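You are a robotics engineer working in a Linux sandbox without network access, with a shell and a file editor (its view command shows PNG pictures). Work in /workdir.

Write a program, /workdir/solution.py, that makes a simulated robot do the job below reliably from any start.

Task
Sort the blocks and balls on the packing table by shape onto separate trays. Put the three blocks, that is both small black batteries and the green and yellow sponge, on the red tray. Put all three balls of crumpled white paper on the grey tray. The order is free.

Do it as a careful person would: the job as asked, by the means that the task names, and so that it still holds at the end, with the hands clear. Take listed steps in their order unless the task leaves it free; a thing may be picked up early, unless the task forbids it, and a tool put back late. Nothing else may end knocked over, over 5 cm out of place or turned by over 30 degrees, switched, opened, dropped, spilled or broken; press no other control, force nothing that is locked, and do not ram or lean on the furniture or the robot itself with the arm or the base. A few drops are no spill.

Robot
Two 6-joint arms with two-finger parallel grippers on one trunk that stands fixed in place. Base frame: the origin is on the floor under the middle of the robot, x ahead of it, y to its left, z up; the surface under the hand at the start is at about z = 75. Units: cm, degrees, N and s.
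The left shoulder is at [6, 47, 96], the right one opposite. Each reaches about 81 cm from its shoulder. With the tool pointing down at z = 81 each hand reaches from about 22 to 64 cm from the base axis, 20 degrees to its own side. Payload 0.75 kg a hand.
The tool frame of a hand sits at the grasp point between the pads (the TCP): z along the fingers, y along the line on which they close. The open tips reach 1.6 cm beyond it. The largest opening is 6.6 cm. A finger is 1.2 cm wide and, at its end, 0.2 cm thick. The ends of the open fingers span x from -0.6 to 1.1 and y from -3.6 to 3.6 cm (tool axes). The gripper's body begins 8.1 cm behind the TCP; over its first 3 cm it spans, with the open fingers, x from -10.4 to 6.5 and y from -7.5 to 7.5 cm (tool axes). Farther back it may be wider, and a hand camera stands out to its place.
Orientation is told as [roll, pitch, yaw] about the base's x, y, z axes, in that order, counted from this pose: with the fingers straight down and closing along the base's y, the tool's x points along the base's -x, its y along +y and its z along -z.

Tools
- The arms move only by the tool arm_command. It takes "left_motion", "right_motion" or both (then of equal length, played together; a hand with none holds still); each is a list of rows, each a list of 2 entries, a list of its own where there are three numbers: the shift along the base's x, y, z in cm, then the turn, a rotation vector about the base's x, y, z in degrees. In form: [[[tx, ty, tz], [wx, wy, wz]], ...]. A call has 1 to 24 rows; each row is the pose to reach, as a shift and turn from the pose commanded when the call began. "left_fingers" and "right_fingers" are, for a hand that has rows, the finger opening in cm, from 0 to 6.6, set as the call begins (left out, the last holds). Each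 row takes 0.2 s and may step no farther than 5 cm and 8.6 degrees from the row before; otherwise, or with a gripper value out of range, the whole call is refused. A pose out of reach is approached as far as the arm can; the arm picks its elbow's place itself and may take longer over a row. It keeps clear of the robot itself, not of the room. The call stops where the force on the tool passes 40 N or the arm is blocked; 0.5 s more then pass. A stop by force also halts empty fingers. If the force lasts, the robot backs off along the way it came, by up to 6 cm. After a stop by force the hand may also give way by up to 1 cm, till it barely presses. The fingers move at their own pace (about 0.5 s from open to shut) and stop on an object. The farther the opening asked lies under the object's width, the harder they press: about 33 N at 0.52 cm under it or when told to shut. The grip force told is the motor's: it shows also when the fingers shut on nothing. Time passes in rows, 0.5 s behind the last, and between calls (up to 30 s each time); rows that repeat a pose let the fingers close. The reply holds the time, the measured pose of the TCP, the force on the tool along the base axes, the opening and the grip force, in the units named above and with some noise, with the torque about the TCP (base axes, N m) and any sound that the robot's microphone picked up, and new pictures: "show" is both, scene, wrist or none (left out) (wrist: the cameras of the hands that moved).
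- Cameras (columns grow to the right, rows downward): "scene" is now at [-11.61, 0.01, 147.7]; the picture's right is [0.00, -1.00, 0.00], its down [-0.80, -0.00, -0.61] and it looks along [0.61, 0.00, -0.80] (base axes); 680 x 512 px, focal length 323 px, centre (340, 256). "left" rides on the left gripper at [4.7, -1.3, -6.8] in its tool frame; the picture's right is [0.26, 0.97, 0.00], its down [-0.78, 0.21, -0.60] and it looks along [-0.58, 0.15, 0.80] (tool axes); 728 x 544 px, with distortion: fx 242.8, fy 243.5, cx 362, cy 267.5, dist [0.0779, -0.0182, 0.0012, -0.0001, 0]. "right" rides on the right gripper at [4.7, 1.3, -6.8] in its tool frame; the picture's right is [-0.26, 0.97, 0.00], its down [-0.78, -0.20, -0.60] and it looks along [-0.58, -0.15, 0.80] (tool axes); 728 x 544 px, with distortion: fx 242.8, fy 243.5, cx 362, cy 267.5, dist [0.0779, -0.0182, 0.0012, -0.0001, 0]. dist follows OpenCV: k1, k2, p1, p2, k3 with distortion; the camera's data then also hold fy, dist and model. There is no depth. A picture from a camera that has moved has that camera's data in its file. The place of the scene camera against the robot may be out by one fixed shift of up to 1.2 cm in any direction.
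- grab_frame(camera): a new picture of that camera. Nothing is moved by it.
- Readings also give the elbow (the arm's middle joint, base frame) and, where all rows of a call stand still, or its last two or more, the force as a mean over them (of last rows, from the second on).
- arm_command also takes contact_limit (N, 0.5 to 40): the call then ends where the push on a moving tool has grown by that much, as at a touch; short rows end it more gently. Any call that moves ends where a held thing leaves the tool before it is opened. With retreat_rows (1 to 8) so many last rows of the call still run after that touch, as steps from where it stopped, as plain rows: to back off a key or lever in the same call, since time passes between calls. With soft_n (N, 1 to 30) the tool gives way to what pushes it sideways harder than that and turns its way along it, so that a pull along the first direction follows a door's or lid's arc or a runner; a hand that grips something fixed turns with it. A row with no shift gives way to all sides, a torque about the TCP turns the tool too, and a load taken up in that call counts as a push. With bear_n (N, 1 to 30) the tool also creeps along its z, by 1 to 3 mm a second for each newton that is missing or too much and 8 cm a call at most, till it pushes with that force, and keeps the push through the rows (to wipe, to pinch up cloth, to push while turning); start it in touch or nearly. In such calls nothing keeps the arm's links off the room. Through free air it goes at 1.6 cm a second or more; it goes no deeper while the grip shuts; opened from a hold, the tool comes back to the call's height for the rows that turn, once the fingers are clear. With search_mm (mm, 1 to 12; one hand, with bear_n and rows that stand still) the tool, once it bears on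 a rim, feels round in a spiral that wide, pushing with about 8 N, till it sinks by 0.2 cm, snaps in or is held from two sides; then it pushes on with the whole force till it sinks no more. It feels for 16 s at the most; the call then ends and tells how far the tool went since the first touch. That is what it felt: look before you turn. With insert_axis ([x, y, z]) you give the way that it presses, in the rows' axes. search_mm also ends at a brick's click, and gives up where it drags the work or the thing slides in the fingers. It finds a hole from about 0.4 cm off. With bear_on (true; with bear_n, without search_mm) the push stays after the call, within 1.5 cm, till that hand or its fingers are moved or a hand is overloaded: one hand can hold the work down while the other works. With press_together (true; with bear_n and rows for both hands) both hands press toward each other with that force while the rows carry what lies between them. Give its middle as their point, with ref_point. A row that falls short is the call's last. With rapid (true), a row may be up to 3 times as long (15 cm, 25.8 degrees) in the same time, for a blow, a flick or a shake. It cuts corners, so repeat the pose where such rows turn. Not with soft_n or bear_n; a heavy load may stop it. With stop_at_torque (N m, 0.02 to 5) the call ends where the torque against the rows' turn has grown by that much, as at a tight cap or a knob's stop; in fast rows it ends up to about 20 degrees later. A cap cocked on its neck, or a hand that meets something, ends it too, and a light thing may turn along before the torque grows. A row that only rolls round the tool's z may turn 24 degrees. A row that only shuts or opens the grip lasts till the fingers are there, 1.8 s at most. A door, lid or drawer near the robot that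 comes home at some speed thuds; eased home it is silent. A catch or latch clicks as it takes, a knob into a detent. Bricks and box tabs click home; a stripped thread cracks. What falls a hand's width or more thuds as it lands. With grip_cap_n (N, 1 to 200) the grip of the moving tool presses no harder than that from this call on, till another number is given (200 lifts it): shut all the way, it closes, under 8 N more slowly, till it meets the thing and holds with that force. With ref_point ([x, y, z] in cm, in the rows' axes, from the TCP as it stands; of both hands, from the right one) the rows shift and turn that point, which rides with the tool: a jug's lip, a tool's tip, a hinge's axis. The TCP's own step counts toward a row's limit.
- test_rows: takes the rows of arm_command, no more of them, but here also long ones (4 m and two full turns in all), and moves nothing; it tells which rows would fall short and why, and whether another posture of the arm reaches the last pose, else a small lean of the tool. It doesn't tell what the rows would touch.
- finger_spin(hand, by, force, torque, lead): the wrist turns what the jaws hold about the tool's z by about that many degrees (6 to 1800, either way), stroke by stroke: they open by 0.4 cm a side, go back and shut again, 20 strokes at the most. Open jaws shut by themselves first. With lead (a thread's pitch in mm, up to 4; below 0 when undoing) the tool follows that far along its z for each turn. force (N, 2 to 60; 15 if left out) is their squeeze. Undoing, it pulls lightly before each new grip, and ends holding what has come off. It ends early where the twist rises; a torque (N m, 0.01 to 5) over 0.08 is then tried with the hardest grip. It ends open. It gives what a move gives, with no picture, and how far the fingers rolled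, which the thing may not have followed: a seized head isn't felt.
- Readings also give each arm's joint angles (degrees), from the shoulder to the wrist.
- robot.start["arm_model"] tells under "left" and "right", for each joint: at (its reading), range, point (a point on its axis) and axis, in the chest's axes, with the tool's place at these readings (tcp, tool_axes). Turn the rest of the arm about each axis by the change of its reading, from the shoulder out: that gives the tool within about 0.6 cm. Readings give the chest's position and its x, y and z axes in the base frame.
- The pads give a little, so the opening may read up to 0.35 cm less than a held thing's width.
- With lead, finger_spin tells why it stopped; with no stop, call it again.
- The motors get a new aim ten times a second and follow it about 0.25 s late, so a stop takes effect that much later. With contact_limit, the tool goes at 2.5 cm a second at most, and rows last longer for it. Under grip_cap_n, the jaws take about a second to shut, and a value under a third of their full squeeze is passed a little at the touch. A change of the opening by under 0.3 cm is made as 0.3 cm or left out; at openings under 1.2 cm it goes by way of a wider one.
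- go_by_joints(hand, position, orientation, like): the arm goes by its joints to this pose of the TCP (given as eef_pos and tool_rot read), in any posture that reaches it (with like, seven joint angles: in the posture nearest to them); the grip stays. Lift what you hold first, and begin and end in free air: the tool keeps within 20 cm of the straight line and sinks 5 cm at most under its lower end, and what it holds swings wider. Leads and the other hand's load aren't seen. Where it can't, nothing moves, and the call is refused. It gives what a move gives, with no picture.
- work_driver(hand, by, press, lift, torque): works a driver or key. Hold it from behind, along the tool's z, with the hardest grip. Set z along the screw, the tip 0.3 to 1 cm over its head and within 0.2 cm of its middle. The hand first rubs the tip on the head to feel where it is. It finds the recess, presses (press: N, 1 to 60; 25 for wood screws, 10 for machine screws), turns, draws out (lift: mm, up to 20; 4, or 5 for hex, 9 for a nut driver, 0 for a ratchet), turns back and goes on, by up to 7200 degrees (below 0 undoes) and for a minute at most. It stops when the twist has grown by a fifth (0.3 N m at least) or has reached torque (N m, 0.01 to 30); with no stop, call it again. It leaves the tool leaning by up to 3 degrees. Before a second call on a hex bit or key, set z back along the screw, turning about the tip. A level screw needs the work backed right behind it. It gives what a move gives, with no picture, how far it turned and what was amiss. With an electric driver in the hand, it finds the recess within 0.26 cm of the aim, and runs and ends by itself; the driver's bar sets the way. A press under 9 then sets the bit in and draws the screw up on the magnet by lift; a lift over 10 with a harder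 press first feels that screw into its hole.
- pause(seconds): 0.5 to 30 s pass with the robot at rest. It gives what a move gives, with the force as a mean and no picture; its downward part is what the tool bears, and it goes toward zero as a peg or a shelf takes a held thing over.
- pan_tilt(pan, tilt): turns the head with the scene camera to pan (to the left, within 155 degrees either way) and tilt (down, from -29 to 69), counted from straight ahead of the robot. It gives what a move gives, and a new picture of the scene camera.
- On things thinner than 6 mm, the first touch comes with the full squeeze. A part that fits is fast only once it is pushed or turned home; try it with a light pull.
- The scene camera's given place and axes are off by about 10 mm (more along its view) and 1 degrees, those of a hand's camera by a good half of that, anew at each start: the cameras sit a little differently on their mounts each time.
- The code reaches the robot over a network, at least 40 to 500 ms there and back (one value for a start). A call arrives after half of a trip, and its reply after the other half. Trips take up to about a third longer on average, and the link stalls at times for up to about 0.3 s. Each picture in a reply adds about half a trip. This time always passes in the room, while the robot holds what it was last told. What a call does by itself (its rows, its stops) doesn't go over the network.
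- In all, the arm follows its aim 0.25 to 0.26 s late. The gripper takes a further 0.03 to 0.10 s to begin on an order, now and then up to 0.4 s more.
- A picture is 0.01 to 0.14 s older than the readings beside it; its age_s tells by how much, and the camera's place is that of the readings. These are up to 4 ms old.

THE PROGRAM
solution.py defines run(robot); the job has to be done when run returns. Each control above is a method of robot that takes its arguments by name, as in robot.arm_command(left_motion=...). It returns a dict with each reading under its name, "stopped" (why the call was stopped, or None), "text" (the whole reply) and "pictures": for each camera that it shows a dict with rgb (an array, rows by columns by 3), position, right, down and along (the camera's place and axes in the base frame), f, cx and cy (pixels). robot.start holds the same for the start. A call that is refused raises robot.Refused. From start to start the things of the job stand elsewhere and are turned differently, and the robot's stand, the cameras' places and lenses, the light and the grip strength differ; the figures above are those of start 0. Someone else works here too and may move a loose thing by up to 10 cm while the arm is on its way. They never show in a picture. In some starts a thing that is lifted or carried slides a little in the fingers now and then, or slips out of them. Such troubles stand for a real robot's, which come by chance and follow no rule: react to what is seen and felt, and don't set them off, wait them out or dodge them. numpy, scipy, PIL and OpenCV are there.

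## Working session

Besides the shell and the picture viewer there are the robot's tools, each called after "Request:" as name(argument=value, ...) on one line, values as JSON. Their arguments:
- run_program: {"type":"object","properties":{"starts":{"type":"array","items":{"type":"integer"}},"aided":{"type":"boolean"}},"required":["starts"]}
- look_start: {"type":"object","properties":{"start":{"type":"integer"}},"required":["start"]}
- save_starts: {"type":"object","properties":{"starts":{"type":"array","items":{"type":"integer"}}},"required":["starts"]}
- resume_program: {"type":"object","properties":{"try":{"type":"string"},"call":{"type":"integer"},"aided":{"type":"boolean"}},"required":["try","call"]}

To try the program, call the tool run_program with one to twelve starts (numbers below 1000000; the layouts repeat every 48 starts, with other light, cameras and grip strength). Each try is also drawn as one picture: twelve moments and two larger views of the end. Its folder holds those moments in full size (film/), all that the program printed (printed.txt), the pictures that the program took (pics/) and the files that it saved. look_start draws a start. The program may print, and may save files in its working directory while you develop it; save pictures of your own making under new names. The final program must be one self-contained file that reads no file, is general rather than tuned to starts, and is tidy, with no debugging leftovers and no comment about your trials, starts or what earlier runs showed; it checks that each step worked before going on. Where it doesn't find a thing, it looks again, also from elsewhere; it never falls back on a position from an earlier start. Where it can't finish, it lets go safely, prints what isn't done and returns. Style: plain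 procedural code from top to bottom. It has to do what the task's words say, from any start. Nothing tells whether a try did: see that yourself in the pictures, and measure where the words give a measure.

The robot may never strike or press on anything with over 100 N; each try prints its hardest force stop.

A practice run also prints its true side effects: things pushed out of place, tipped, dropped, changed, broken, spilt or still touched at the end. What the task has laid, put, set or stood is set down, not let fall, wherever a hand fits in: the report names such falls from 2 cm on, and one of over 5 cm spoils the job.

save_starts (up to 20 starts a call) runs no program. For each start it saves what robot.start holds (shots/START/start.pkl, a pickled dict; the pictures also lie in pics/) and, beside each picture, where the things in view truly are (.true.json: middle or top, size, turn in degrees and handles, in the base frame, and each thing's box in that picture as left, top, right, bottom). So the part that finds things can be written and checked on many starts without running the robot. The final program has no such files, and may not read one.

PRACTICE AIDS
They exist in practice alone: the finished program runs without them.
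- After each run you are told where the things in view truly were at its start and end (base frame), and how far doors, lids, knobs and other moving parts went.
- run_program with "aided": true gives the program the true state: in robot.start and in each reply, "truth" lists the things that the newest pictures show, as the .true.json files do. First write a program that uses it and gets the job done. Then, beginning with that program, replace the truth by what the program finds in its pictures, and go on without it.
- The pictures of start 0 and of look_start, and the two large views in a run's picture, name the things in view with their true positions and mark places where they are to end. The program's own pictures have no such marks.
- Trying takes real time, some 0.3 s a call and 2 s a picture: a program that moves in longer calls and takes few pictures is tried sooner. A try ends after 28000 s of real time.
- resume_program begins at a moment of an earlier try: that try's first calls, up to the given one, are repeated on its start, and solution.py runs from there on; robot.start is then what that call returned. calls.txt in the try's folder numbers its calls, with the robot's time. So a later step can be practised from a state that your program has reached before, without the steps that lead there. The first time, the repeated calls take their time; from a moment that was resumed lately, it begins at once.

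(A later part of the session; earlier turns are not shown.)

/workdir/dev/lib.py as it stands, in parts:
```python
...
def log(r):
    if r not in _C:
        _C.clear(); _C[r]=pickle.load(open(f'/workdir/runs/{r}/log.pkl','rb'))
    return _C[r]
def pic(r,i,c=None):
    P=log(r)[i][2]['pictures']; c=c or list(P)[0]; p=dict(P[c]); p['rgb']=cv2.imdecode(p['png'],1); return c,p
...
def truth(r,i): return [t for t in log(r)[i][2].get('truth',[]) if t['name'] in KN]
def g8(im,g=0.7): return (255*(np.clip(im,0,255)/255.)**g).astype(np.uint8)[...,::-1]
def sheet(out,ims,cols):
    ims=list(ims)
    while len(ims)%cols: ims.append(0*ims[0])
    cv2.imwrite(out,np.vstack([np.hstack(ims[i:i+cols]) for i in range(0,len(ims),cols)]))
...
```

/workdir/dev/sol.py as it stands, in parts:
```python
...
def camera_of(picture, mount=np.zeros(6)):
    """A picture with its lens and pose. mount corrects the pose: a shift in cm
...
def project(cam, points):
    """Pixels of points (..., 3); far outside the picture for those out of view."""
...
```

```bash
cd /workdir && cat parts/c_plan.py; cat dev/wrap.py dev/build.sh dev/x3.py dev/ed.py
```

```text
# ---------------------------------------------------------------- planning
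# The tool's turn is [yaw, lean, roll]. Leaning, the fingers point out along the yaw;
# rolling, the left finger rises. All functions here also take arrays of poses.

def wrap(angle, period=360.0):
    return (angle + period / 2) % period - period / 2


def make_turn(yaw, lean, roll=0.0):
    return np.stack(np.broadcast_arrays(yaw, lean, roll), -1).astype(float)


def tool_axes(turn):
    """The tool's axes as the columns of a matrix."""
    along, across = (at_height(axis, 0.0) for axis in heading(turn[..., 0]))
    lean, roll = np.radians(turn[..., 1:2]), np.radians(turn[..., 2:3])
    across, up = np.cos(roll) * across + np.sin(roll) * UP, np.cos(roll) * UP - np.sin(roll) * across
    fingers = np.sin(lean) * along - np.cos(lean) * up
    return np.stack([np.cross(across, fingers), across, fingers], -1)


def backed_off(tcp, turn, distance):
    return tcp - distance * tool_axes(turn)[..., 2]


def bearing(hand, xy):
    """The yaw in which a place lies from a hand's shoulder."""
    offset = np.asarray(xy)[..., :2] - SHOULDER[:2] * [1, HANDS[hand]]
    return np.degrees(np.arctan2(offset[..., 1], offset[..., 0]))


def strain(hand, tcp, turn):
    """The cost of a pose to the arm, infinite near its joints' limits. A stretched arm costs, as the
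    friction in its elbow then reads as a force large enough to stop it."""
    fingers = tool_axes(turn)[..., 2]
    wrist = tcp - WRIST * fingers
    offset = wrist - SHOULDER * [1, HANDS[hand], 1]
    span = np.linalg.norm(offset, axis=-1)
    slope = (np.arcsin(offset[..., 2] / span) - np.arccos(np.minimum(span / ARM_LENGTH, 1)))[..., None]
    forearm = np.cos(slope) * at_height(heading(bearing(hand, wrist))[0], 0.0) + np.sin(slope) * UP
    bend = np.degrees(np.arccos(np.clip((forearm * fingers).sum(-1), -1, 1)))
    twist = wrap(turn[..., 0] - bearing(hand, wrist))
    fits = (span < REACH) & (span > 16) & (bend > 18) & (bend < 118) & (np.abs(twist) < 150)
    return np.where(fits, (np.maximum(span - EASY_REACH, 0) / 1.5) ** 2, np.inf)


def clearance(points, boxes):
    """The least distance of a set of points (..., n, 3) from the boxes."""
    least = 10.0
    for box in boxes:
        aside, above = box_distance(points[..., :2], box), points[..., 2] - box["top"]
        gap = np.hypot(np.maximum(aside, 0), np.maximum(above, 0)) + np.minimum(np.maximum(aside, above), 0)
        least = np.minimum(least, gap.min(-1))
    return least


def gap_between(first, second):
    """The gap between two boxes on the table, below zero where they overlap."""
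    offset = second["at"] - first["at"]
    direct = offset / (np.linalg.norm(offset, axis=-1, keepdims=True) + 1e-9)

    def extent(box, way):
        return box["round"] + sum(np.abs((way * axis).sum(-1)) * (size / 2 - box["round"])
                                  for axis, size in zip(heading(box["yaw"]), box["size"]))

    return np.max([np.abs((offset * way).sum(-1)) - extent(first, way) - extent(second, way)
                   for way in (direct, *heading(first["yaw"]), *heading(second["yaw"]))], 0)


def crowding(gap, wanted):
    """The cost of having less room than wanted."""
    return 4 * np.maximum(wanted - gap, 0) ** 2 + 12 * np.maximum(0.5 - gap, 0)


def finger_points(opening):
    return np.vstack([(FINGER + [0, opening / 2, 0]) * [1, side, 1] for side in (1, -1)])


def placed(points, tcp, turn):
    return tcp[..., None, :] + points @ np.swapaxes(tool_axes(turn), -1, -2)


def narrow_opening(kind):
    return min(OPEN, KINDS[kind]["size"][1] + 1.5)


def robot_boxes():
    """The robot's deck and the bases of its arms."""
    bases = [make_box(SHOULDER[:2] * [1, side], 0.0, (17, 17), 100.0) for side in HANDS.values()]
    return bases + [make_box([DECK_EDGE - 20, 0], 0.0, (40, 200), DECK_TOP)]


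def fixed_boxes(trays):
    """The trays' walls, and the stock that stands beside the trays."""
    boxes = []
    for tray in trays.values():
        (length, width), (along, across) = tray["size"], heading(tray["yaw"])
        for side in (1, -1):
            boxes.append(make_box(tray["at"] + side * along * (length / 2 - 0.2), tray["yaw"], (0.4, width), tray["top"]))
            boxes.append(make_box(tray["at"] + side * across * (width / 2 - 0.2), tray["yaw"], (length, 0.4), tray["top"]))
    front, right = trays["red"]["at"] - np.divide(trays["red"]["size"], 2)
    return boxes + [make_box([front + 25, right - 21], 0.0, (40, 40), 81.0)]


def short_of(xy, yaw, offset):
    return xy - offset * heading(yaw)[0]


def grip_point(xy, turn, offset):
    """Where the TCP goes to grip a thing, with the lower fingertip just clear of the table."""
    pads = at_height(short_of(xy, turn[..., 0], offset), GRIP_HEIGHT - 0.6)
    return backed_off(pads, turn, 0.6 + np.abs(turn[..., 2:]) / 32)


def grip_cost(hand, offset, kind, xy, turn, boxes):
    """The cost of getting the fingers round a thing and lifting it. With an offset, they slide in from its end."""
    tcp = grip_point(xy, turn, offset)
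    path = [backed_off(tcp, turn, back) for back in (0, LOOK_BACK / 3, LOOK_BACK)]
    if offset:
        path += [grip_point(xy, turn, np.sign(offset) * share * RUN_UP) for share in (0.65, 1)]
    fingers, body = (np.min([clearance(placed(points, place, turn), boxes) for place in path], 0)
                     for points in (finger_points(narrow_opening(kind)), BODY))
    path.append(at_height(tcp[..., :2], CARRY_HEIGHT))
    return crowding(fingers, 1.1) + crowding(body, 1.5) + np.max([strain(hand, place, turn) for place in path], 0)


def grip_options(hand, offset, thing, boxes):
    """For each lean, the best turn to grip a thing with and its cost. A roll lifts a finger
    clear of what stands beside the thing. A way that failed there before costs more."""
    kind = thing["kind"]
    yaws = thing["yaw"] + np.arange(0, 360, 15 if kind == "ball" else 180)
    rolls = (0,) if kind == "sponge" else (-20, -10, 0, 10, 20)
    turn = make_turn(*np.meshgrid(yaws, LEANS, rolls)).reshape(len(LEANS), -1, 3)
    yaw, lean, roll = np.moveaxis(turn, -1, 0)
    cost = (lean / 22) ** 2 + (roll / 11) ** 2 + 0.6 * (wrap(yaw - bearing(hand, thing["at"])) / 120) ** 2
    cost += 0.15 * np.sin(np.radians(yaw - thing["yaw"])) ** 2
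    cost += (offset < 0) * (1.5 + (np.maximum(lean, 0) / 8) ** 2)
    for tried_hand, tried_turn, extra in thing["tried"]:
        cost += (tried_hand == hand) * extra * np.exp(-((wrap(turn - tried_turn) / [40, 20, 10]) ** 2).sum(-1))
    cost += grip_cost(hand, offset, kind, thing["at"], turn, boxes)
    return cost.min(1), turn[np.arange(len(LEANS)), cost.argmin(1)]


def put_options(hand, offset, kind, spots, yaws, boxes, room):
    """The ways to set a thing down on the spots, each with the lean that suits it best.
    Returns places, turns and costs."""
    xy, yaw = np.repeat(spots, len(yaws), 0), np.tile(np.array(yaws, float), len(spots))
    gap = np.min([gap_between({**KINDS[kind], "at": xy, "yaw": yaw}, box) for box in boxes], 0)
    xy, yaw, gap = xy[gap > 0.4], yaw[gap > 0.4], gap[gap > 0.4]
    leans = LEANS[LEANS >= 0]
    cost = strain(hand, at_height(short_of(xy, yaw, offset), CARRY_HEIGHT)[:, None], make_turn(yaw[:, None], leans))
    cost += (leans / 22) ** 2 + (leans / 34) ** 8
    turn, cost = make_turn(yaw, leans[cost.argmin(1)]), cost.min(1)
    xy, turn, gap, cost = (a[np.isfinite(cost)] for a in (xy, turn, gap, cost))
    tcp = at_height(short_of(xy, turn[:, 0], offset), GRIP_HEIGHT + TRAY_FLOOR)
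    cost += 0.6 * crowding(gap, room) + (wrap(turn[:, 0] - bearing(hand, xy)) / (22 if kind == "sponge" else 160)) ** 2
    cost += 0.6 * crowding(clearance(placed(finger_points(narrow_opening(kind)), tcp, turn), boxes), 1.2)
    cost += crowding(clearance(placed(BODY, tcp, turn), boxes), 1.3)
    return xy, turn, cost


def tray_options(hand, offset, thing, view):
    """The ways to set a thing down in its tray."""
    tray = view["trays"][thing["tray"]]
    length, width = tray["size"]
    local = grid(-length / 2 + 3, 6, -width / 2 + 3, width / 2 - 2.9, 0.7).reshape(-1, 2)
    boxes = view["fixed"] + view["done"] + [other for other in view["todo"] if tray_under(other["at"], view["trays"])]
    return put_options(hand, offset, thing["kind"], tray["at"] + local @ np.array(heading(tray["yaw"])),
                       tray["yaw"] - HANDS[hand] * np.arange(-15, 91, 15), boxes, 2.4)


def match_leans(kind, costs, put_lean):
    """A thing comes down tilted by the change of the lean. For each put, the cheapest grip."""
    tilt = np.abs(put_lean[:, None] - LEANS)
    scale, most = (40, 40) if kind == "ball" else (11, 16)
    cost = np.where(tilt <= most, costs + (tilt / scale) ** 2, np.inf)
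    return cost.min(1), cost.argmin(1)


def obstacles(view, thing, shift=0.0):
    """What stands round a thing, shifted as the thing's own place has been corrected, and the robot."""
    others = view["fixed"] + [other for other in view["todo"] + view["done"] if other is not thing]
    return [{**box, "at": box["at"] + shift} for box in others] + robot_boxes()


def transfers(thing, offsets, view):
    """The cheapest ways for a thing into its tray, about one for each spot. Where "via" is set,
    the thing has to be laid out first, by that hand and with that offset."""
    kind, boxes = thing["kind"], obstacles(view, thing)
    grips = {grasp: grip_options(*grasp, thing, boxes) for grasp in itertools.product(HANDS, offsets)}
    via = min(grips, key=lambda grasp: grips[grasp][0].min())
    best = {}
    for (hand, offset), (costs, turns) in grips.items():
        xy, turn, cost = tray_options(hand, offset, thing, view)
        direct, index = match_leans(kind, costs, turn[:, 1])
        relayed = match_leans(kind, (LEANS / 22) ** 2, turn[:, 1])[0] + grips[via][0].min()
        relayed += RELAY_COST * (1 + 3 * thing["relayed"] + 3 * (offset < 0) + (kind == "sponge"))
        total = cost + np.minimum(direct, relayed)
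        for i in np.argsort(total)[:np.sum(total < TOO_COSTLY)]:
            best.setdefault((hand, offset, *np.round(xy[i] / 1.4), round(turn[i, 0] / 30)),
                            {"thing": thing, "hand": hand, "offset": offset, "cost": total[i], "floor": TRAY_FLOOR,
                             "via": via if relayed[i] < direct[i] else None, "delay": total[i] - cost[i],
                             "grip": turns[index[i]], "put": (xy[i], turn[i])})
    return sorted(best.values(), key=lambda way: way["cost"])[:260]


def hindrance(first, second):
    """For each pair of ways, the cost of how near the first's thing and fingers come to the second's, if that is there."""
    (xy, turn), (other_xy, other_turn) = (map(np.array, zip(*(way["put"] for way in ways))) for ways in (first, second))
    kind, other = first[0]["thing"]["kind"], second[0]["thing"]
    gap = gap_between({**KINDS[kind], "at": xy[:, None], "yaw": turn[:, :1]}, {**other, "at": other_xy, "yaw": other_turn[:, 0]})
    tcp = at_height(short_of(xy, turn[:, 0], np.array([[way["offset"]] for way in first])), GRIP_HEIGHT)
    fingers = placed(finger_points(narrow_opening(kind)), tcp, turn)
    room = clearance(fingers[:, None], [{**other, "at": other_xy[:, None], "yaw": other_turn[:, :1]}])
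    return 0.6 * crowding(gap, 2.2) + 0.6 * crowding(room, 1.2) + TOO_COSTLY * (gap < 0.4)


def share_tray(options):
    """One way for each thing, such that all of them fit the tray together at the least cost.
    A way's "delay" grows with the trouble that taking it first would make."""
    count = len(options)
    total = np.zeros([1] * count, np.float32)
    for i, ways in enumerate(options):
        costs = np.array([way["cost"] for way in ways], np.float32)
        total = total + np.expand_dims(costs, [k for k in range(count) if k != i])
    for i, j in itertools.combinations(range(count), 2):
        pair = np.minimum(hindrance(options[i], options[j]), hindrance(options[j], options[i]).T).astype(np.float32)
        total += np.expand_dims(pair, [k for k in range(count) if k not in (i, j)])
    chosen = [ways[i] for ways, i in zip(options, np.unravel_index(total.argmin(), total.shape))]
    for way, other in itertools.permutations(chosen, 2):
        way["delay"] += (hindrance([other], [way]) - hindrance([way], [other])).item()
    return chosen


def relay(way, boxes):
    """A transfer that lays the thing on free table, lined up for the hand that takes it on."""
    thing, (giver, offset), taker = way["thing"], way["via"], way["hand"]
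    spots = grid(28, 43, -24, 25, 1.5).reshape(-1, 2)
    xy, turn, cost = put_options(giver, offset, thing["kind"], spots, np.arange(-180, 180, 15), boxes, 3.5)
    costs, turns = grip_options(giver, offset, thing, boxes)
    direct, index = match_leans(thing["kind"], costs, turn[:, 1])
    askew = wrap(turn[:, 0] - bearing(taker, xy), 180)
    next_turn = make_turn(bearing(taker, xy) + askew, max(way["put"][1][1] - 4, 0.0))
    cost += direct + (askew / 30) ** 2
    cost += sum(grip_cost(taker, way["offset"], thing["kind"], xy + [shift, 0], next_turn, boxes) for shift in (-1, 1))
    if not (cost < TOO_COSTLY).any():
        return None
    i = cost.argmin()
    return {"thing": thing, "hand": giver, "offset": offset, "cost": cost[i], "floor": 0.0, "via": way["via"],
            "grip": turns[index[i]], "put": (xy[i], turn[i])}


def plan(view):
    """The next transfer, or None. Things that gave trouble come last. The sponge is taken
    by an end while that can be done, all else by its middle."""
    chosen = []
    for name in view["trays"]:
        options = []
        for thing in [thing for thing in view["todo"] if thing["tray"] == name][:PER_TRAY]:
            by_end = thing["kind"] == "sponge" and len(thing["tried"]) < TRIES - 2
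            options.append(by_end and transfers(thing, (END_GRIP, -END_GRIP), view) or transfers(thing, (0,), view))
        if any(options):
            chosen += share_tray([ways for ways in options if ways])
    for way in sorted(chosen, key=lambda way: (len(way["thing"]["tried"]), way["delay"])):
        way = relay(way, obstacles(view, way["thing"])) if way["via"] else way
        if way:
            return way
    return None


# ---- development logging
import pickle as _pickle, traceback as _tb
_run=run; _LOG=[]; _TXT=[]
def _say(*a): _TXT.append(' '.join(str(x) for x in a))
def _r(v,n=1): return np.round(np.array(v,float),n).tolist()
class _Robot:
    def __init__(s,r): s._r=r; s.start=r.start; s.Refused=r.Refused; s.n=0; s.last=r.start; s._keep('start',{},r.start)
    def _keep(s,name,k,rep):
        d={a:b for a,b in rep.items() if a not in('pictures',)}
        d['pictures']={c:{**{a:b for a,b in p.items() if a!='rgb'},'png':cv2.imencode('.png',p['rgb'])[1]} for c,p in rep.get('pictures',{}).items()}
        _LOG.append((name,k,d))
    def __getattr__(s,name):
        def f(**k):
            rep=getattr(s._r,name)(**k); s.n+=1; s._keep(name,k,rep)
            if name=='arm_command':
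                h='left' if 'left_motion' in k else 'right'; m=k[h+'_motion']
                _say(f'  #{len(_LOG)-1}',h[0],len(m),_r(m[-1][0]),{a:b for a,b in k.items() if 'motion' not in a} or '','->',_r(rep[h+'_eef_pos'],2),_r(turn_of({'reply':rep},h),0),'F',_r(rep[h+'_wrist_force'],0),'w',rep[h+'_width'],rep[h+'_grasp_force'],rep['stopped'] or '',[l for l in rep['text'].split('\n') if 'sound' in l.lower() or 'heard' in l.lower()] or '')
            else: _say(f'  #{len(_LOG)-1}',name,k)
            return rep
        return f
def _th(t): return t and f"{t['kind']}{_r(t['at'],2)}y{wrap(t['yaw'],180):.0f} s{t['sure']:.1f} v{t['shown']:.2f} c{t['covered']:.0f}/{t['clash']:.0f}"
def _hook(name,fmt):
    g=globals()[name]
    def f(*a,**k):
        o=g(*a,**k); _say(name.upper(),fmt(o,a)); return o
    globals()[name]=f
_hook('plan',lambda w,a:w and f"{_th(w['thing'])} {w['hand']} via={w['via']} o{w['offset']} cost {w['cost']:.1f} grip {_r(w['grip'],0)} put {_r(w['put'][0])} {_r(w['put'][1],0)}")
_hook('sight',lambda t,a:_th(t))
_sv=lambda o,a:o and ({n:_r([*t['at'],t['yaw']]) for n,t in o['trays'].items()},len(o['fixed']),'todo',[_th(t) for t in o['todo']],'done',[_th(t) for t in o['done']])
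_hook('survey',_sv); _hook('search',_sv)
_hook('fit_mount',lambda o,a:_r(o,2))
_hook('align_scene',lambda o,a:(o,_r(a[0]['scene_shift'],2)))
_hook('home_in',lambda o,a:o and (_r(o[0]['at'],2),_r(o[1],0)))
def _true(job,hand):
    t=[t for t in _LOG[-1][2].get('truth',[]) if t['name']=='sponge']
    return t and (t[0]['centre'],round(measure(np.array(t[0]['corners'])[:,:2])[1]),t[0]['top_z'])
_hook('sink',lambda o,a:round(o,2)); _hook('carry',lambda o,a:o)
_hook('take',lambda o,a:o and (_r(o[0],2),_r(o[1],0))); _hook('set_down',lambda o,a:o)
def run(robot):
    try: _run(_Robot(robot))
    except Exception: _say(_tb.format_exc()); print(_tb.format_exc()[-600:])
    _pickle.dump(_LOG,open('log.pkl','wb')); open('trace.txt','w').write('\n'.join(_TXT)+'\n')
cd /workdir; cat parts/0_head.py parts/a_camera.py parts/b_see.py parts/c_plan.py parts/d_move.py > dev/sol.py
cp dev/sol.py solution.py; [ "$1" = final ] || cat dev/wrap.py >> solution.py; python3 -m py_compile solution.py

_rng=np.random.default_rng(int(_LOG and 0 or 0))
def plan(view):
    s=[t for t in view['todo'] if t['kind']=='sponge']
    if not s: return None
    thing=s[0]; thing['tried']=[]; boxes=obstacles(view,thing); rng=np.random.default_rng(int(1000*abs(thing['at']).sum()))
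    for _ in range(200):
        hand=rng.choice(list(HANDS)); offset=-END_GRIP if rng.random()<0.12 else END_GRIP
        costs,turns=grip_options(hand,offset,thing,boxes); i=rng.integers(5,23) if offset>0 else rng.integers(3,7)
        if costs[i]>2.5+(LEANS[i]/22)**2: continue
        xy,turn,cost=put_options(hand,offset,'sponge',grid(30,43,-24,25,2.).reshape(-1,2),np.arange(-180,180,15),boxes,3.5)
        ok=np.nonzero(cost<3)[0]
        if not len(ok): continue
        j=rng.choice(ok); t=turn[j].copy(); t[1]=max(LEANS[i]+rng.uniform(0,8),0)
        if not strain(hand,at_height(short_of(xy[j],t[0],offset),CARRY_HEIGHT),t)<1: continue
        w={"thing":thing,"hand":str(hand),"offset":offset,"cost":costs[i],"floor":0.0,"via":(hand,offset),"grip":turns[i],"put":(xy[j],t)}
        _say('PLAN',f"{_th(thing)} {hand} o{offset} twist {wrap(turns[i][0]-bearing(hand,thing['at'])):.0f} grip {_r(w['grip'],0)} put {_r(w['put'][0])} {_r(w['put'][1],0)}"); return w
ROUNDS=6
H,A,B,C,D=('/workdir/parts/'+x+'.py' for x in('0_head','a_camera','b_see','c_plan','d_move'))
def sub(f,a,b,n=1):
    s=open(f).read(); assert s.count(a)>=1,(f,a); open(f,'w').write(s.replace(a,b) if n==0 else s.replace(a,b,n))
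def redef(f,name,text):
    import re
    s=open(f).read(); m=re.search(r'^def '+name+r'\(.*?(?=\n\n\n|\Z)',s,re.S|re.M); open(f,'w').write(s[:m.start()]+text.strip('\n')+s[m.end():])
```

```bash
cd /workdir && ls runs | tail -20; cat dev/sv.py; grep -n "SLIDE" runs/021_start30/trace.txt | sed -n 1,60p | cut -c1-150
```

```text
017_start4
017_start5
018_start10
018_start30
018_start39
018_start4
019_start14
019_start17
019_start27
019_start30
019_start4
019_start9
020_start12
020_start2
020_start30
020_start9
021_start12
021_start30
021_start9
022_start30
"""sponge attempts, one line each"""
import sys,re,ast
for r in sys.argv[1:]:
    print('==',r); o=None; on=False
    L=open(f'/workdir/runs/{r}/trace.txt').read().split('\n')
    for j,l in enumerate(L):
        w=l.split(' ')[0]
        if w=='PLAN':
            on='sponge' in l; last=None; n=0
            if on: o=[next(x.split()[0] for x in L[j:] if x.startswith('  #')) if any(x.startswith('  #') for x in L[j:]) else '',re.sub(r'sponge| s[\d.]+ v\S+ c\S+|\.0\b|via=None |cost | put.*','',l[5:]).replace(', ',',')]
        if not on: continue
        if w=='SLIDE':
            v=ast.literal_eval(l[l.index('['):l.index(']')+1]); n+=1
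            if last and v[0]>last[0]+0.5: o.append(f"({last[0]:.1f} {last[1]:+.2f} t{last[2]:+.0f} m{last[5]:.1f})")
            last=v
        if 'grip_cap' in l: o.append(f"n{n} end{last[0]:.1f} aim{last[3]:+.2f} w"+l.split(' w ')[1].split()[0] if last else 'top w'+l.split(' w ')[1].split()[0])
        elif "_fingers': 0.0" in l: o.append('chk'+l.split(' w ')[1].split()[0])
        if w in('HOME_IN','TAKE','SET_DOWN','CARRY','SIGHT') and l.split()[1] in('None','False'): o.append(w+f'!n{n}')
        if w=='SURVEY': print(*o); on=False
46:SLIDE 1.0 [7.96, -0.02, 0.16, 0.0, 0.0, 0.04, 0.55] [22.5, 3.0] ([44.1, -28.3, 76.6], 42, 78.2)
49:SLIDE 1.0 [7.29, 0.04, -0.05, 0.0, 0.0, 0.04, 0.72] [25.3, 3.2] ([44.1, -28.3, 76.6], 42, 78.2)
52:SLIDE 1.0 [6.47, 0.04, -0.12, 0.0, 0.0, -0.01, 0.69] [29.1, 3.6] ([44.1, -28.3, 76.6], 42, 78.2)
55:SLIDE 1.0 [5.78, 0.01, -0.01, 0.0, 0.0, 0.02, 0.76] [32.1, 3.8] ([44.1, -28.3, 76.6], 42, 78.2)
58:SLIDE 1.0 [4.98, -0.06, 0.25, 0.0, 0.0, -0.08, 0.74] [35.5, 4.0] ([44.1, -28.3, 76.6], 42, 78.2)
61:SLIDE 1.0 [4.13, 0.1, -0.24, 0.0, 0.0, -0.1, 0.71] [38.5, 3.8] ([44.1, -28.3, 76.6], 42, 78.2)
64:SLIDE 1.0 [3.45, 0.1, -0.21, 0.0, 0.0, 0.19, 0.71] [40.4, 3.8] ([44.1, -28.1, 76.6], 42, 78.2)
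67:SLIDE 1.0 [3.0, 0.08, 0.52, 0.0, 0.0, 0.2, 0.67] [41.2, 3.9] ([44.2, -27.9, 76.6], 42, 78.2)
70:SLIDE 1.0 [2.56, 0.07, 1.4, 0.0, 0.0, 0.32, 0.72] [42.5, 4.0] ([44.2, -27.7, 76.6], 42, 78.2)
119:SLIDE 1.0 [8.1, -0.1, 0.2, 0.0, 0.0, 0.02, 0.57] [21.6, 2.9] ([33.8, -18.6, 76.6], 30, 78.2)
122:SLIDE 1.0 [7.42, -0.01, -0.08, 0.0, 0.0, 0.01, 0.74] [24.4, 3.1] ([33.8, -18.6, 76.6], 30, 78.2)
125:SLIDE 1.0 [6.57, -0.04, -0.09, 0.0, 0.0, -0.04, 0.74] [28.4, 3.5] ([33.8, -18.6, 76.6], 30, 78.2)
128:SLIDE 1.0 [5.82, 0.01, -0.33, 0.0, 0.0, 0.02, 0.73] [31.8, 3.8] ([33.8, -18.6, 76.6], 30, 78.2)
131:SLIDE 1.0 [5.01, -0.0, -0.08, 0.0, 0.0, -0.06, 0.74] [35.1, 3.9] ([33.8, -18.6, 76.6], 30, 78.2)
134:SLIDE 1.0 [4.18, 0.05, -0.5, 0.0, 0.0, -0.07, 0.77] [38.1, 3.8] ([33.8, -18.6, 76.6], 30, 78.2)
137:SLIDE 1.0 [3.99, 0.11, 2.14, 0.0, 0.0, 0.53, 0.7] [38.8, 3.8] ([34.1, -18.2, 76.6], 33, 78.2)
141:SLIDE 1.0 [7.69, -0.31, 1.22, -0.29, 0.06, 0.13, 0.68] [23.3, 3.1] ([34.1, -18.2, 76.6], 33, 78.2)
144:SLIDE 1.0 [7.16, -0.19, -0.21, -0.29, 0.06, -0.0, 0.47] [25.5, 3.2] ([34.1, -18.2, 76.6], 33, 78.2)
147:SLIDE 1.0 [6.03, -0.07, -0.71, -0.29, 0.06, -0.03, 0.07] [30.4, 3.6] ([34.1, -18.2, 76.6], 33, 78.2)
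150:SLIDE 1.0 [5.21, 0.0, -0.68, -0.29, 0.06, -0.03, 0.66] [34.1, 3.8] ([34.1, -18.2, 76.6], 33, 78.2)
153:SLIDE 1.0 [4.4, -0.05, 0.24, -0.29, 0.06, -0.08, 0.77] [37.5, 3.8] ([34.1, -18.2, 76.6], 33, 78.2)
156:SLIDE 1.0 [4.12, -0.09, -2.36, -0.29, 0.06, 0.44, 0.75] [38.4, 3.7] ([34.6, -18.1, 76.6], 30, 78.2)
160:SLIDE 1.0 [7.64, -0.09, 1.04, -0.02, 0.01, 0.13, 0.69] [23.6, 3.1] ([34.6, -18.1, 76.6], 31, 78.2)
163:SLIDE 1.0 [7.21, -0.11, -0.24, -0.02, 0.01, 0.02, 0.51] [25.3, 3.2] ([34.6, -18.1, 76.6], 31, 78.2)
166:SLIDE 1.0 [5.95, -0.2, 0.08, -0.02, 0.01, -0.03, -0.09] [30.8, 3.7] ([34.6, -18.1, 76.6], 31, 78.2)
169:SLIDE 1.0 [5.25, 0.01, -0.36, -0.02, 0.01, -0.02, 0.75] [34.1, 3.9] ([34.6, -18.1, 76.6], 31, 78.2)
172:SLIDE 1.0 [4.4, 0.08, 0.09, -0.02, 0.01, -0.08, 0.79] [37.7, 3.8] ([34.6, -18.1, 76.6], 31, 78.2)
175:SLIDE 1.0 [3.97, 0.06, 1.5, -0.02, 0.01, 0.29, 0.7] [38.9, 3.8] ([34.8, -17.8, 76.6], 32, 78.2)
178:SLIDE 1.0 [3.88, 0.1, 2.97, -0.02, 0.01, 0.7, 0.76] [39.1, 3.7] ([35.2, -17.2, 76.6], 36, 78.2)
182:SLIDE 1.0 [7.6, -0.23, 0.79, -0.3, 0.07, 0.14, 0.69] [23.6, 3.1] ([35.2, -17.2, 76.6], 36, 78.2)
185:SLIDE 1.0 [6.92, -0.2, -0.44, -0.3, 0.07, 0.0, 0.32] [26.6, 3.3] ([35.2, -17.2, 76.6], 36, 78.2)
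188:SLIDE 1.0 [5.88, -0.19, -0.07, -0.3, 0.07, -0.06, 0.13] [31.2, 3.7] ([35.2, -17.2, 76.6], 36, 78.2)
191:SLIDE 1.0 [5.1, -0.08, -0.28, -0.3, 0.07, 0.01, 0.7] [34.7, 3.9] ([35.2, -17.2, 76.6], 36, 78.2)
194:SLIDE 1.0 [4.41, -0.05, -0.3, -0.3, 0.07, -0.05, 0.79] [37.5, 3.8] ([35.2, -17.2, 76.6], 36, 78.2)
197:SLIDE 1.0 [4.22, -0.07, -3.14, -0.3, 0.07, 0.6, 0.66] [37.8, 3.8] ([35.8, -17.0, 76.6], 32, 78.2)
201:SLIDE 1.0 [7.67, -0.02, 0.56, -0.04, 0.03, 0.14, 0.66] [23.3, 3.1] ([35.8, -17.0, 76.6], 33, 78.2)
204:SLIDE 1.0 [7.05, -0.13, 0.1, -0.04, 0.03, -0.01, 0.3] [25.9, 3.3] ([35.8, -17.0, 76.6], 33, 78.2)
207:SLIDE 1.0 [6.0, -0.13, -0.07, -0.04, 0.03, -0.01, 0.01] [30.6, 3.7] ([35.8, -17.0, 76.6], 33, 78.2)
210:SLIDE 1.0 [5.22, 0.07, -0.38, -0.04, 0.03, -0.03, 0.68] [34.3, 3.9] ([35.8, -17.0, 76.6], 33, 78.2)
213:SLIDE 1.0 [4.5, -0.02, -0.11, -0.04, 0.03, -0.05, 0.82] [37.1, 3.8] ([35.8, -17.0, 76.6], 33, 78.2)
216:SLIDE 1.0 [4.0, 0.01, 2.09, -0.04, 0.03, 0.32, 0.77] [38.7, 3.8] ([36.1, -16.7, 76.6], 36, 78.2)
219:SLIDE 1.0 [3.9, -0.0, 3.82, -0.04, 0.03, 0.6, 0.69] [39.0, 3.8] ([36.4, -16.1, 76.6], 38, 78.2)
223:SLIDE 1.0 [7.63, -0.15, 0.28, -0.22, 0.03, 0.16, 0.58] [23.5, 3.1] ([36.4, -16.1, 76.6], 39, 78.2)
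247:SLIDE -1.0 [7.46, -0.05, 0.54, 0.0, 0.0, -0.22, 0.19] [12.7, 2.2] ([36.4, -16.1, 76.6], 39, 78.2)
250:SLIDE -1.0 [6.71, -0.07, 0.17, 0.0, 0.0, -0.0, 1.44] [16.8, 2.2] ([36.4, -16.1, 76.6], 39, 78.2)
253:SLIDE -1.0 [5.91, 0.02, -0.61, 0.0, 0.0, 0.14, 1.66] [20.5, 2.2] ([36.4, -16.1, 76.6], 39, 78.2)
256:SLIDE -1.0 [5.14, -0.06, -0.3, 0.0, 0.0, 0.18, 1.05] [25.1, 2.6] ([36.3, -16.1, 76.6], 38, 78.2)
259:SLIDE -1.0 [4.86, -0.07, -2.02, 0.0, 0.0, 0.49, 0.56] [26.6, 2.7] ([35.8, -16.2, 76.6], 36, 78.2)
263:SLIDE -1.0 [7.33, 0.16, -0.39, 0.25, -0.04, -0.21, 0.57] [13.9, 2.3] ([35.8, -16.2, 76.6], 36, 78.2)
266:SLIDE -1.0 [6.7, -0.1, 0.46, 0.25, -0.04, -0.01, 1.05] [17.2, 2.3] ([35.8, -16.2, 76.6], 36, 78.2)
269:SLIDE -1.0 [5.84, -0.12, -0.44, 0.25, -0.04, 0.11, 1.66] [20.3, 2.2] ([35.8, -16.2, 76.6], 36, 78.2)
272:SLIDE -1.0 [5.25, -0.05, 3.0, 0.25, -0.04, 0.48, 1.16] [24.2, 2.5] ([35.6, -16.6, 76.6], 40, 78.2)
276:SLIDE -1.0 [7.37, 0.11, 0.53, 0.12, -0.07, -0.13, 0.64] [13.9, 2.3] ([35.6, -16.6, 76.6], 40, 78.2)
279:SLIDE -1.0 [6.56, 0.01, 0.2, 0.12, -0.07, -0.03, 1.41] [17.8, 2.2] ([35.6, -16.6, 76.6], 40, 78.2)
282:SLIDE -1.0 [5.59, 0.01, -0.6, 0.12, -0.07, 0.11, 1.65] [21.2, 2.3] ([35.6, -16.6, 76.6], 40, 78.2)
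285:SLIDE -1.0 [4.98, 0.02, -0.28, 0.12, -0.07, 0.2, 0.8] [26.4, 2.7] ([35.4, -16.6, 76.6], 38, 78.2)
288:SLIDE -1.0 [4.47, -0.01, -0.05, 0.12, -0.07, 0.13, 0.63] [28.3, 2.8] ([35.3, -16.6, 76.6], 38, 78.2)
291:SLIDE -1.0 [3.78, -0.04, -0.13, 0.12, -0.07, 0.08, 0.64] [32.6, 3.0] ([35.3, -16.7, 76.6], 38, 78.2)
294:SLIDE -1.0 [3.26, 0.05, -1.29, 0.12, -0.07, 0.12, 0.66] [35.6, 3.2] ([35.2, -16.7, 76.6], 38, 78.2)
297:SLIDE -1.0 [2.69, 0.03, 0.43, 0.12, -0.07, 0.26, 0.63] [37.9, 3.5] ([35.0, -16.9, 76.6], 38, 78.2)
```

```bash
cd /workdir && cat dev/v6.py dev/lib.py dev/c3.py; for r in 019_start4 019_start30 021_start30 022_start30 019_start27; do echo $r; ls runs/$r | tr '\n' ' '; done; python3 - <<'E'
import pickle,glob,numpy as np
for f in sorted(glob.glob('/workdir/runs/*/log.pkl')):
    try: L=pickle.load(open(f,'rb'))
    except Exception as e: continue
    out=[]
    for i,(n,k,d) in enumerate(L):
        if n=='grab_frame':
            for t in d.get('truth',[]):
                if t['name']=='sponge' and t['top_z']>79.5: out.append((i,k['camera'][0],t['top_z']))
    if out: print(f.split('/')[-2],out[:14])
E
```

```text
exec(open('/workdir/dev/lib.py').read())
ims=[]
for a in sys.argv[2:]:
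    r,i=a.split(':'); i=int(i); im=g8(pic(r,i)[1]['rgb'],0.5)[120:380,190:560]
    im=cv2.resize(im,None,fx=1.3,fy=1.3); cv2.putText(im,a,(5,15),0,.5,(255,255,255)); ims.append(im)
sheet('/tmp/a.png',ims,int(sys.argv[1]))
import sys,pickle,glob,json,time
for f in ('0_head','d_move','a_camera','b_see','c_plan'): exec(open(f'/workdir/parts/{f}.py').read())
np.set_printoptions(suppress=True,linewidth=200,precision=2)
_C={}
def log(r):
    if r not in _C:
        _C.clear(); _C[r]=pickle.load(open(f'/workdir/runs/{r}/log.pkl','rb'))
    return _C[r]
def pic(r,i,c=None):
    P=log(r)[i][2]['pictures']; c=c or list(P)[0]; p=dict(P[c]); p['rgb']=cv2.imdecode(p['png'],1); return c,p
def reading(r,i):
    return next(log(r)[k][2] for k in range(i,-1,-1) if 'left_eef_pos' in log(r)[k][2])
_M={}
def mounts(r):
    if r not in _M:
        _M[r]={}
        for h in HANDS:
            ii=[i for i,(n,k,d) in enumerate(log(r)) if h in d['pictures'] and reading(r,i)[h+'_width']>6.5][:4]
            if not ii: continue
            _M[r][h]=fit_mount(pic(r,ii[-1],h)[1],*pose_of(reading(r,ii[-1]),h),np.mean([log_brightness(pic(r,i,h)[1]) for i in ii],0))
    return _M[r]
class Fake:
    def __init__(s,c,p): s.c,s.p=c,p
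    def grab_frame(s,camera): return {'pictures':{s.c:s.p}}
def view0(r,i):
    c,p=pic(r,i)
    if c=='scene': return add_colours(camera_of(p),0.7)
    job={'robot':Fake(c,p),'reply':reading(r,i),'mount':mounts(r),'frames':{c:[0]*9}}
    return hand_view(job,c)
KN={'printer battery':'battery','sponge':'sponge','paper ball':'ball','crumpled wrapper':'long ball'}
def truth(r,i): return [t for t in log(r)[i][2].get('truth',[]) if t['name'] in KN]
def g8(im,g=0.7): return (255*(np.clip(im,0,255)/255.)**g).astype(np.uint8)[...,::-1]
def sheet(out,ims,cols):
    ims=list(ims)
    while len(ims)%cols: ims.append(0*ims[0])
    cv2.imwrite(out,np.vstack([np.hstack(ims[i:i+cols]) for i in range(0,len(ims),cols)]))
def view(r,i,held=None):
    c,p=pic(r,i)
    if c=='scene': return add_colours(camera_of(p),0.7)
    cam=camera_of(p,mounts(r)[c]); rd=reading(r,i)
    return add_colours(cam,1.5,~finger_mask(cam,*pose_of(rd,c),rd[c+'_width']))
def true_trays(r,i):
    o={}
    for k in list(range(i,-1,-1))+list(range(i,len(log(r)))):
        for t in log(r)[k][2].get('truth',[]):
            if t['name'] in('red tray','grey tray') and 'top' in t and t['name'][:-5] not in o:
                n=t['name'][:-5]; o[n]=dict(name=n,at=np.array(t['top'][:2]),yaw=wrap(t['yaw']+90,180),**TRAYS[n])
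        if len(o)==2: break
    return {n:o[n] for n in TRAYS}
def tyaw(t):
    k=KN[t['name']]
    return measure(np.array(t['corners'])[:,:2])[1] if k=='sponge' else t['yaw']+90*(k=='battery')
__name__='x'; exec(open('/workdir/dev/c2.py').read())
rng=np.random.default_rng(0); R=[]; o={}
for d in frames():
    sp=dict(kind='sponge',at=d['at'],yaw=d['yaw'],**KINDS['sponge']); near=lambda s:d['tcp'][:2] if d['mode']=='SLIDE' else s['at']
    f=fit_sponge(d['cam'],sp,near(sp),True); k=1 if d['mode']=='SLIDE' else 1.6
    g={**sp,'at':f['at']+rng.uniform(-1.5,1.5,2)*k,'yaw':f['yaw']+rng.uniform(-8,8)*k}; g=fit_sponge(d['cam'],g,near(g),True)
    ax=np.array(heading(d['turn'][0])); e=ax@(f['at']-d['at']); p=ax@(g['at']-f['at'])
    row=[d['turn'][1],*e,wrap(f['yaw']-d['yaw'],180),f['top'],f['covered'],f['clash']/max(f['covered'],1),*p,wrap(g['yaw']-f['yaw'],180),g['top']-f['top']]; R.append(row)
    o.setdefault(d['r'],[]).append(f"{'' if d['mode']=='SLIDE' else '*'}{f['top']-78.2:.1f}")
    if row[6]>0.2 or np.abs(p).max()>0.4 or abs(row[-2])>3: print(d['r'],d['i'],d['mode'],np.round(row,1))
R=np.array(R); print(len(R)); print(np.percentile(R,[0,5,50,95,100],axis=0))
for r in o: print(r,*o[r][:14])
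019_start4
calls.txt film film.png log.pkl pics printed.txt solution.py trace.txt 019_start30
calls.txt film film.png log.pkl pics printed.txt solution.py trace.txt 021_start30
calls.txt film film.png log.pkl pics printed.txt solution.py trace.txt 022_start30
calls.txt film film.png log.pkl pics printed.txt solution.py trace.txt 019_start27
calls.txt film film.png log.pkl pics printed.txt solution.py trace.txt Traceback (most recent call last):
  File "<stdin>", line 6, in <module>
ValueError: not enough values to unpack (expected 3, got 2)
```

```bash
cd /workdir && python3 - <<'E'
import pickle,glob,numpy as np
for f in sorted(glob.glob('/workdir/runs/*/log.pkl')):
    try: L=pickle.load(open(f,'rb'))
    except Exception as e: continue
    if len(L[0])!=3: continue
    out=[]
    for i,(n,k,d) in enumerate(L):
        if n=='grab_frame':
            for t in d.get('truth',[]):
                if t['name']=='sponge' and t['top_z']>79.5: out.append((i,k['camera'][0],t['top_z']))
    if out: print(f.split('/')[-2],out[:10])
E
grep -il "tipped" runs/*/printed.txt; grep -c . runs/019_start4/printed.txt
```

```text
007_start2 [(143, 's', 81.9), (146, 'r', 81.9), (149, 'r', 81.9), (172, 's', 81.9), (176, 'r', 81.9), (178, 'r', 81.9), (200, 's', 81.9)]
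008_start2 [(172, 'r', 90.4), (174, 'r', 89.5), (186, 'r', 84.4), (192, 's', 85.9), (196, 'r', 85.9), (198, 'r', 85.9), (205, 'r', 85.9), (207, 'r', 84.0), (217, 'r', 84.6), (223, 's', 83.9)]
008_start4 [(232, 'r', 91.5), (234, 'r', 89.8), (242, 'r', 85.1), (248, 's', 84.9)]
008_start5 [(231, 'r', 91.6), (233, 'r', 89.7), (243, 'r', 82.4), (249, 's', 81.9), (252, 'l', 81.9), (257, 'l', 81.9), (259, 'l', 81.9), (281, 's', 81.9), (285, 'l', 81.9), (290, 'l', 81.9)]
008_start6 [(203, 'r', 91.4), (205, 'r', 89.8), (212, 'r', 85.3), (218, 's', 84.9), (222, 'l', 84.9), (228, 'l', 84.9), (233, 'l', 84.9), (236, 's', 84.9), (240, 'l', 84.9), (245, 'l', 84.9)]
014_start2 [(209, 's', 81.9)]
014_start4 [(174, 's', 81.9), (177, 'l', 81.9), (179, 'l', 81.9), (204, 's', 81.9)]
014_start5 [(190, 's', 81.5), (193, 'r', 81.5), (195, 's', 81.5), (198, 'r', 81.5), (200, 'r', 81.5), (203, 's', 81.5), (206, 'r', 81.5), (210, 'r', 81.5), (213, 's', 81.5), (217, 'r', 81.5)]
014_start6 [(205, 's', 81.9)]
015_start4 [(38, 'r', 81.6), (40, 'r', 81.5), (42, 'r', 81.5), (44, 'r', 81.5), (46, 'r', 81.5), (48, 'r', 81.5)]
017_start10 [(143, 'r', 80.4)]
017_start4 [(31, 'r', 80.9), (66, 'r', 81.5), (72, 's', 81.5)]
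019_start30 [(359, 's', 81.9)]
019_start4 [(474, 's', 81.9)]
020_start2 [(85, 's', 84.5)]
021_start30 [(230, 's', 81.5), (233, 'r', 81.5), (235, 's', 81.5), (238, 'r', 81.5), (240, 's', 81.5), (243, 'r', 81.5), (245, 's', 81.5)]
022_start30 [(10, 'r', 79.9), (12, 'r', 80.3)]
1
```

```bash
cd /workdir && cat > /tmp/s.py <<'E'
exec(open('/workdir/dev/lib.py').read())
ims=[]
for r,i in (('021_start30',233),('014_start5',193),('014_start4',177),('007_start2',146),('021_start30',230),('019_start4',474)):
    c,p=pic(r,i); im=g8(p['rgb'],0.6)
    t=[t for t in truth(r,i) if t['name']=='sponge'][0]
    cam=camera_of(p); x,y=project(cam,t['centre']).astype(int); s=45 if c=='scene' else 130
    im=cv2.resize(cv2.getRectSubPix(np.ascontiguousarray(im),(2*s,2*s),(float(x),float(y))),(330,330)); cv2.putText(im,f'{r}:{i}',(5,15),0,.5,(255,255,255)); ims.append(im)
    print(t)
sheet('/tmp/a.png',ims,3)
E
python3 /tmp/s.py | cut -c1-420
```

```text
{'name': 'sponge', 'centre': [34.8, -23.4, 78.3], 'corners': [[38.0, -27.1, 80.2], [34.4, -18.5, 80.1], [31.6, -19.7, 76.3], [35.1, -28.3, 76.4]], 'top_z': 81.5}
{'name': 'sponge', 'centre': [34.0, -34.9, 78.3], 'corners': [[36.5, -39.0, 76.4], [34.4, -30.0, 76.3], [31.4, -30.7, 80.2], [33.5, -39.8, 80.1]], 'top_z': 81.5}
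{'name': 'sponge', 'centre': [56.9, -4.1, 78.7], 'corners': [[61.8, -4.2, 76.7], [53.0, -1.2, 76.8], [52.0, -4.1, 80.6], [60.8, -7.1, 80.5]], 'top_z': 81.9}
{'name': 'sponge', 'centre': [50.7, -1.2, 78.7], 'corners': [[55.3, -2.7, 76.7], [47.8, 2.7, 76.8], [46.0, 0.3, 80.6], [53.6, -5.2, 80.5]], 'top_z': 81.9}
{'name': 'sponge', 'centre': [34.8, -23.4, 78.3], 'corners': [[38.0, -27.1, 80.2], [34.4, -18.5, 80.1], [31.6, -19.7, 76.3], [35.1, -28.3, 76.4]], 'top_z': 81.5}
{'name': 'sponge', 'centre': [65.7, 1.1, 78.7], 'corners': [[70.3, -0.5, 76.8], [70.3, 2.6, 80.6], [61.0, 2.7, 80.5], [61.0, -0.4, 76.7]], 'top_z': 81.9}
```

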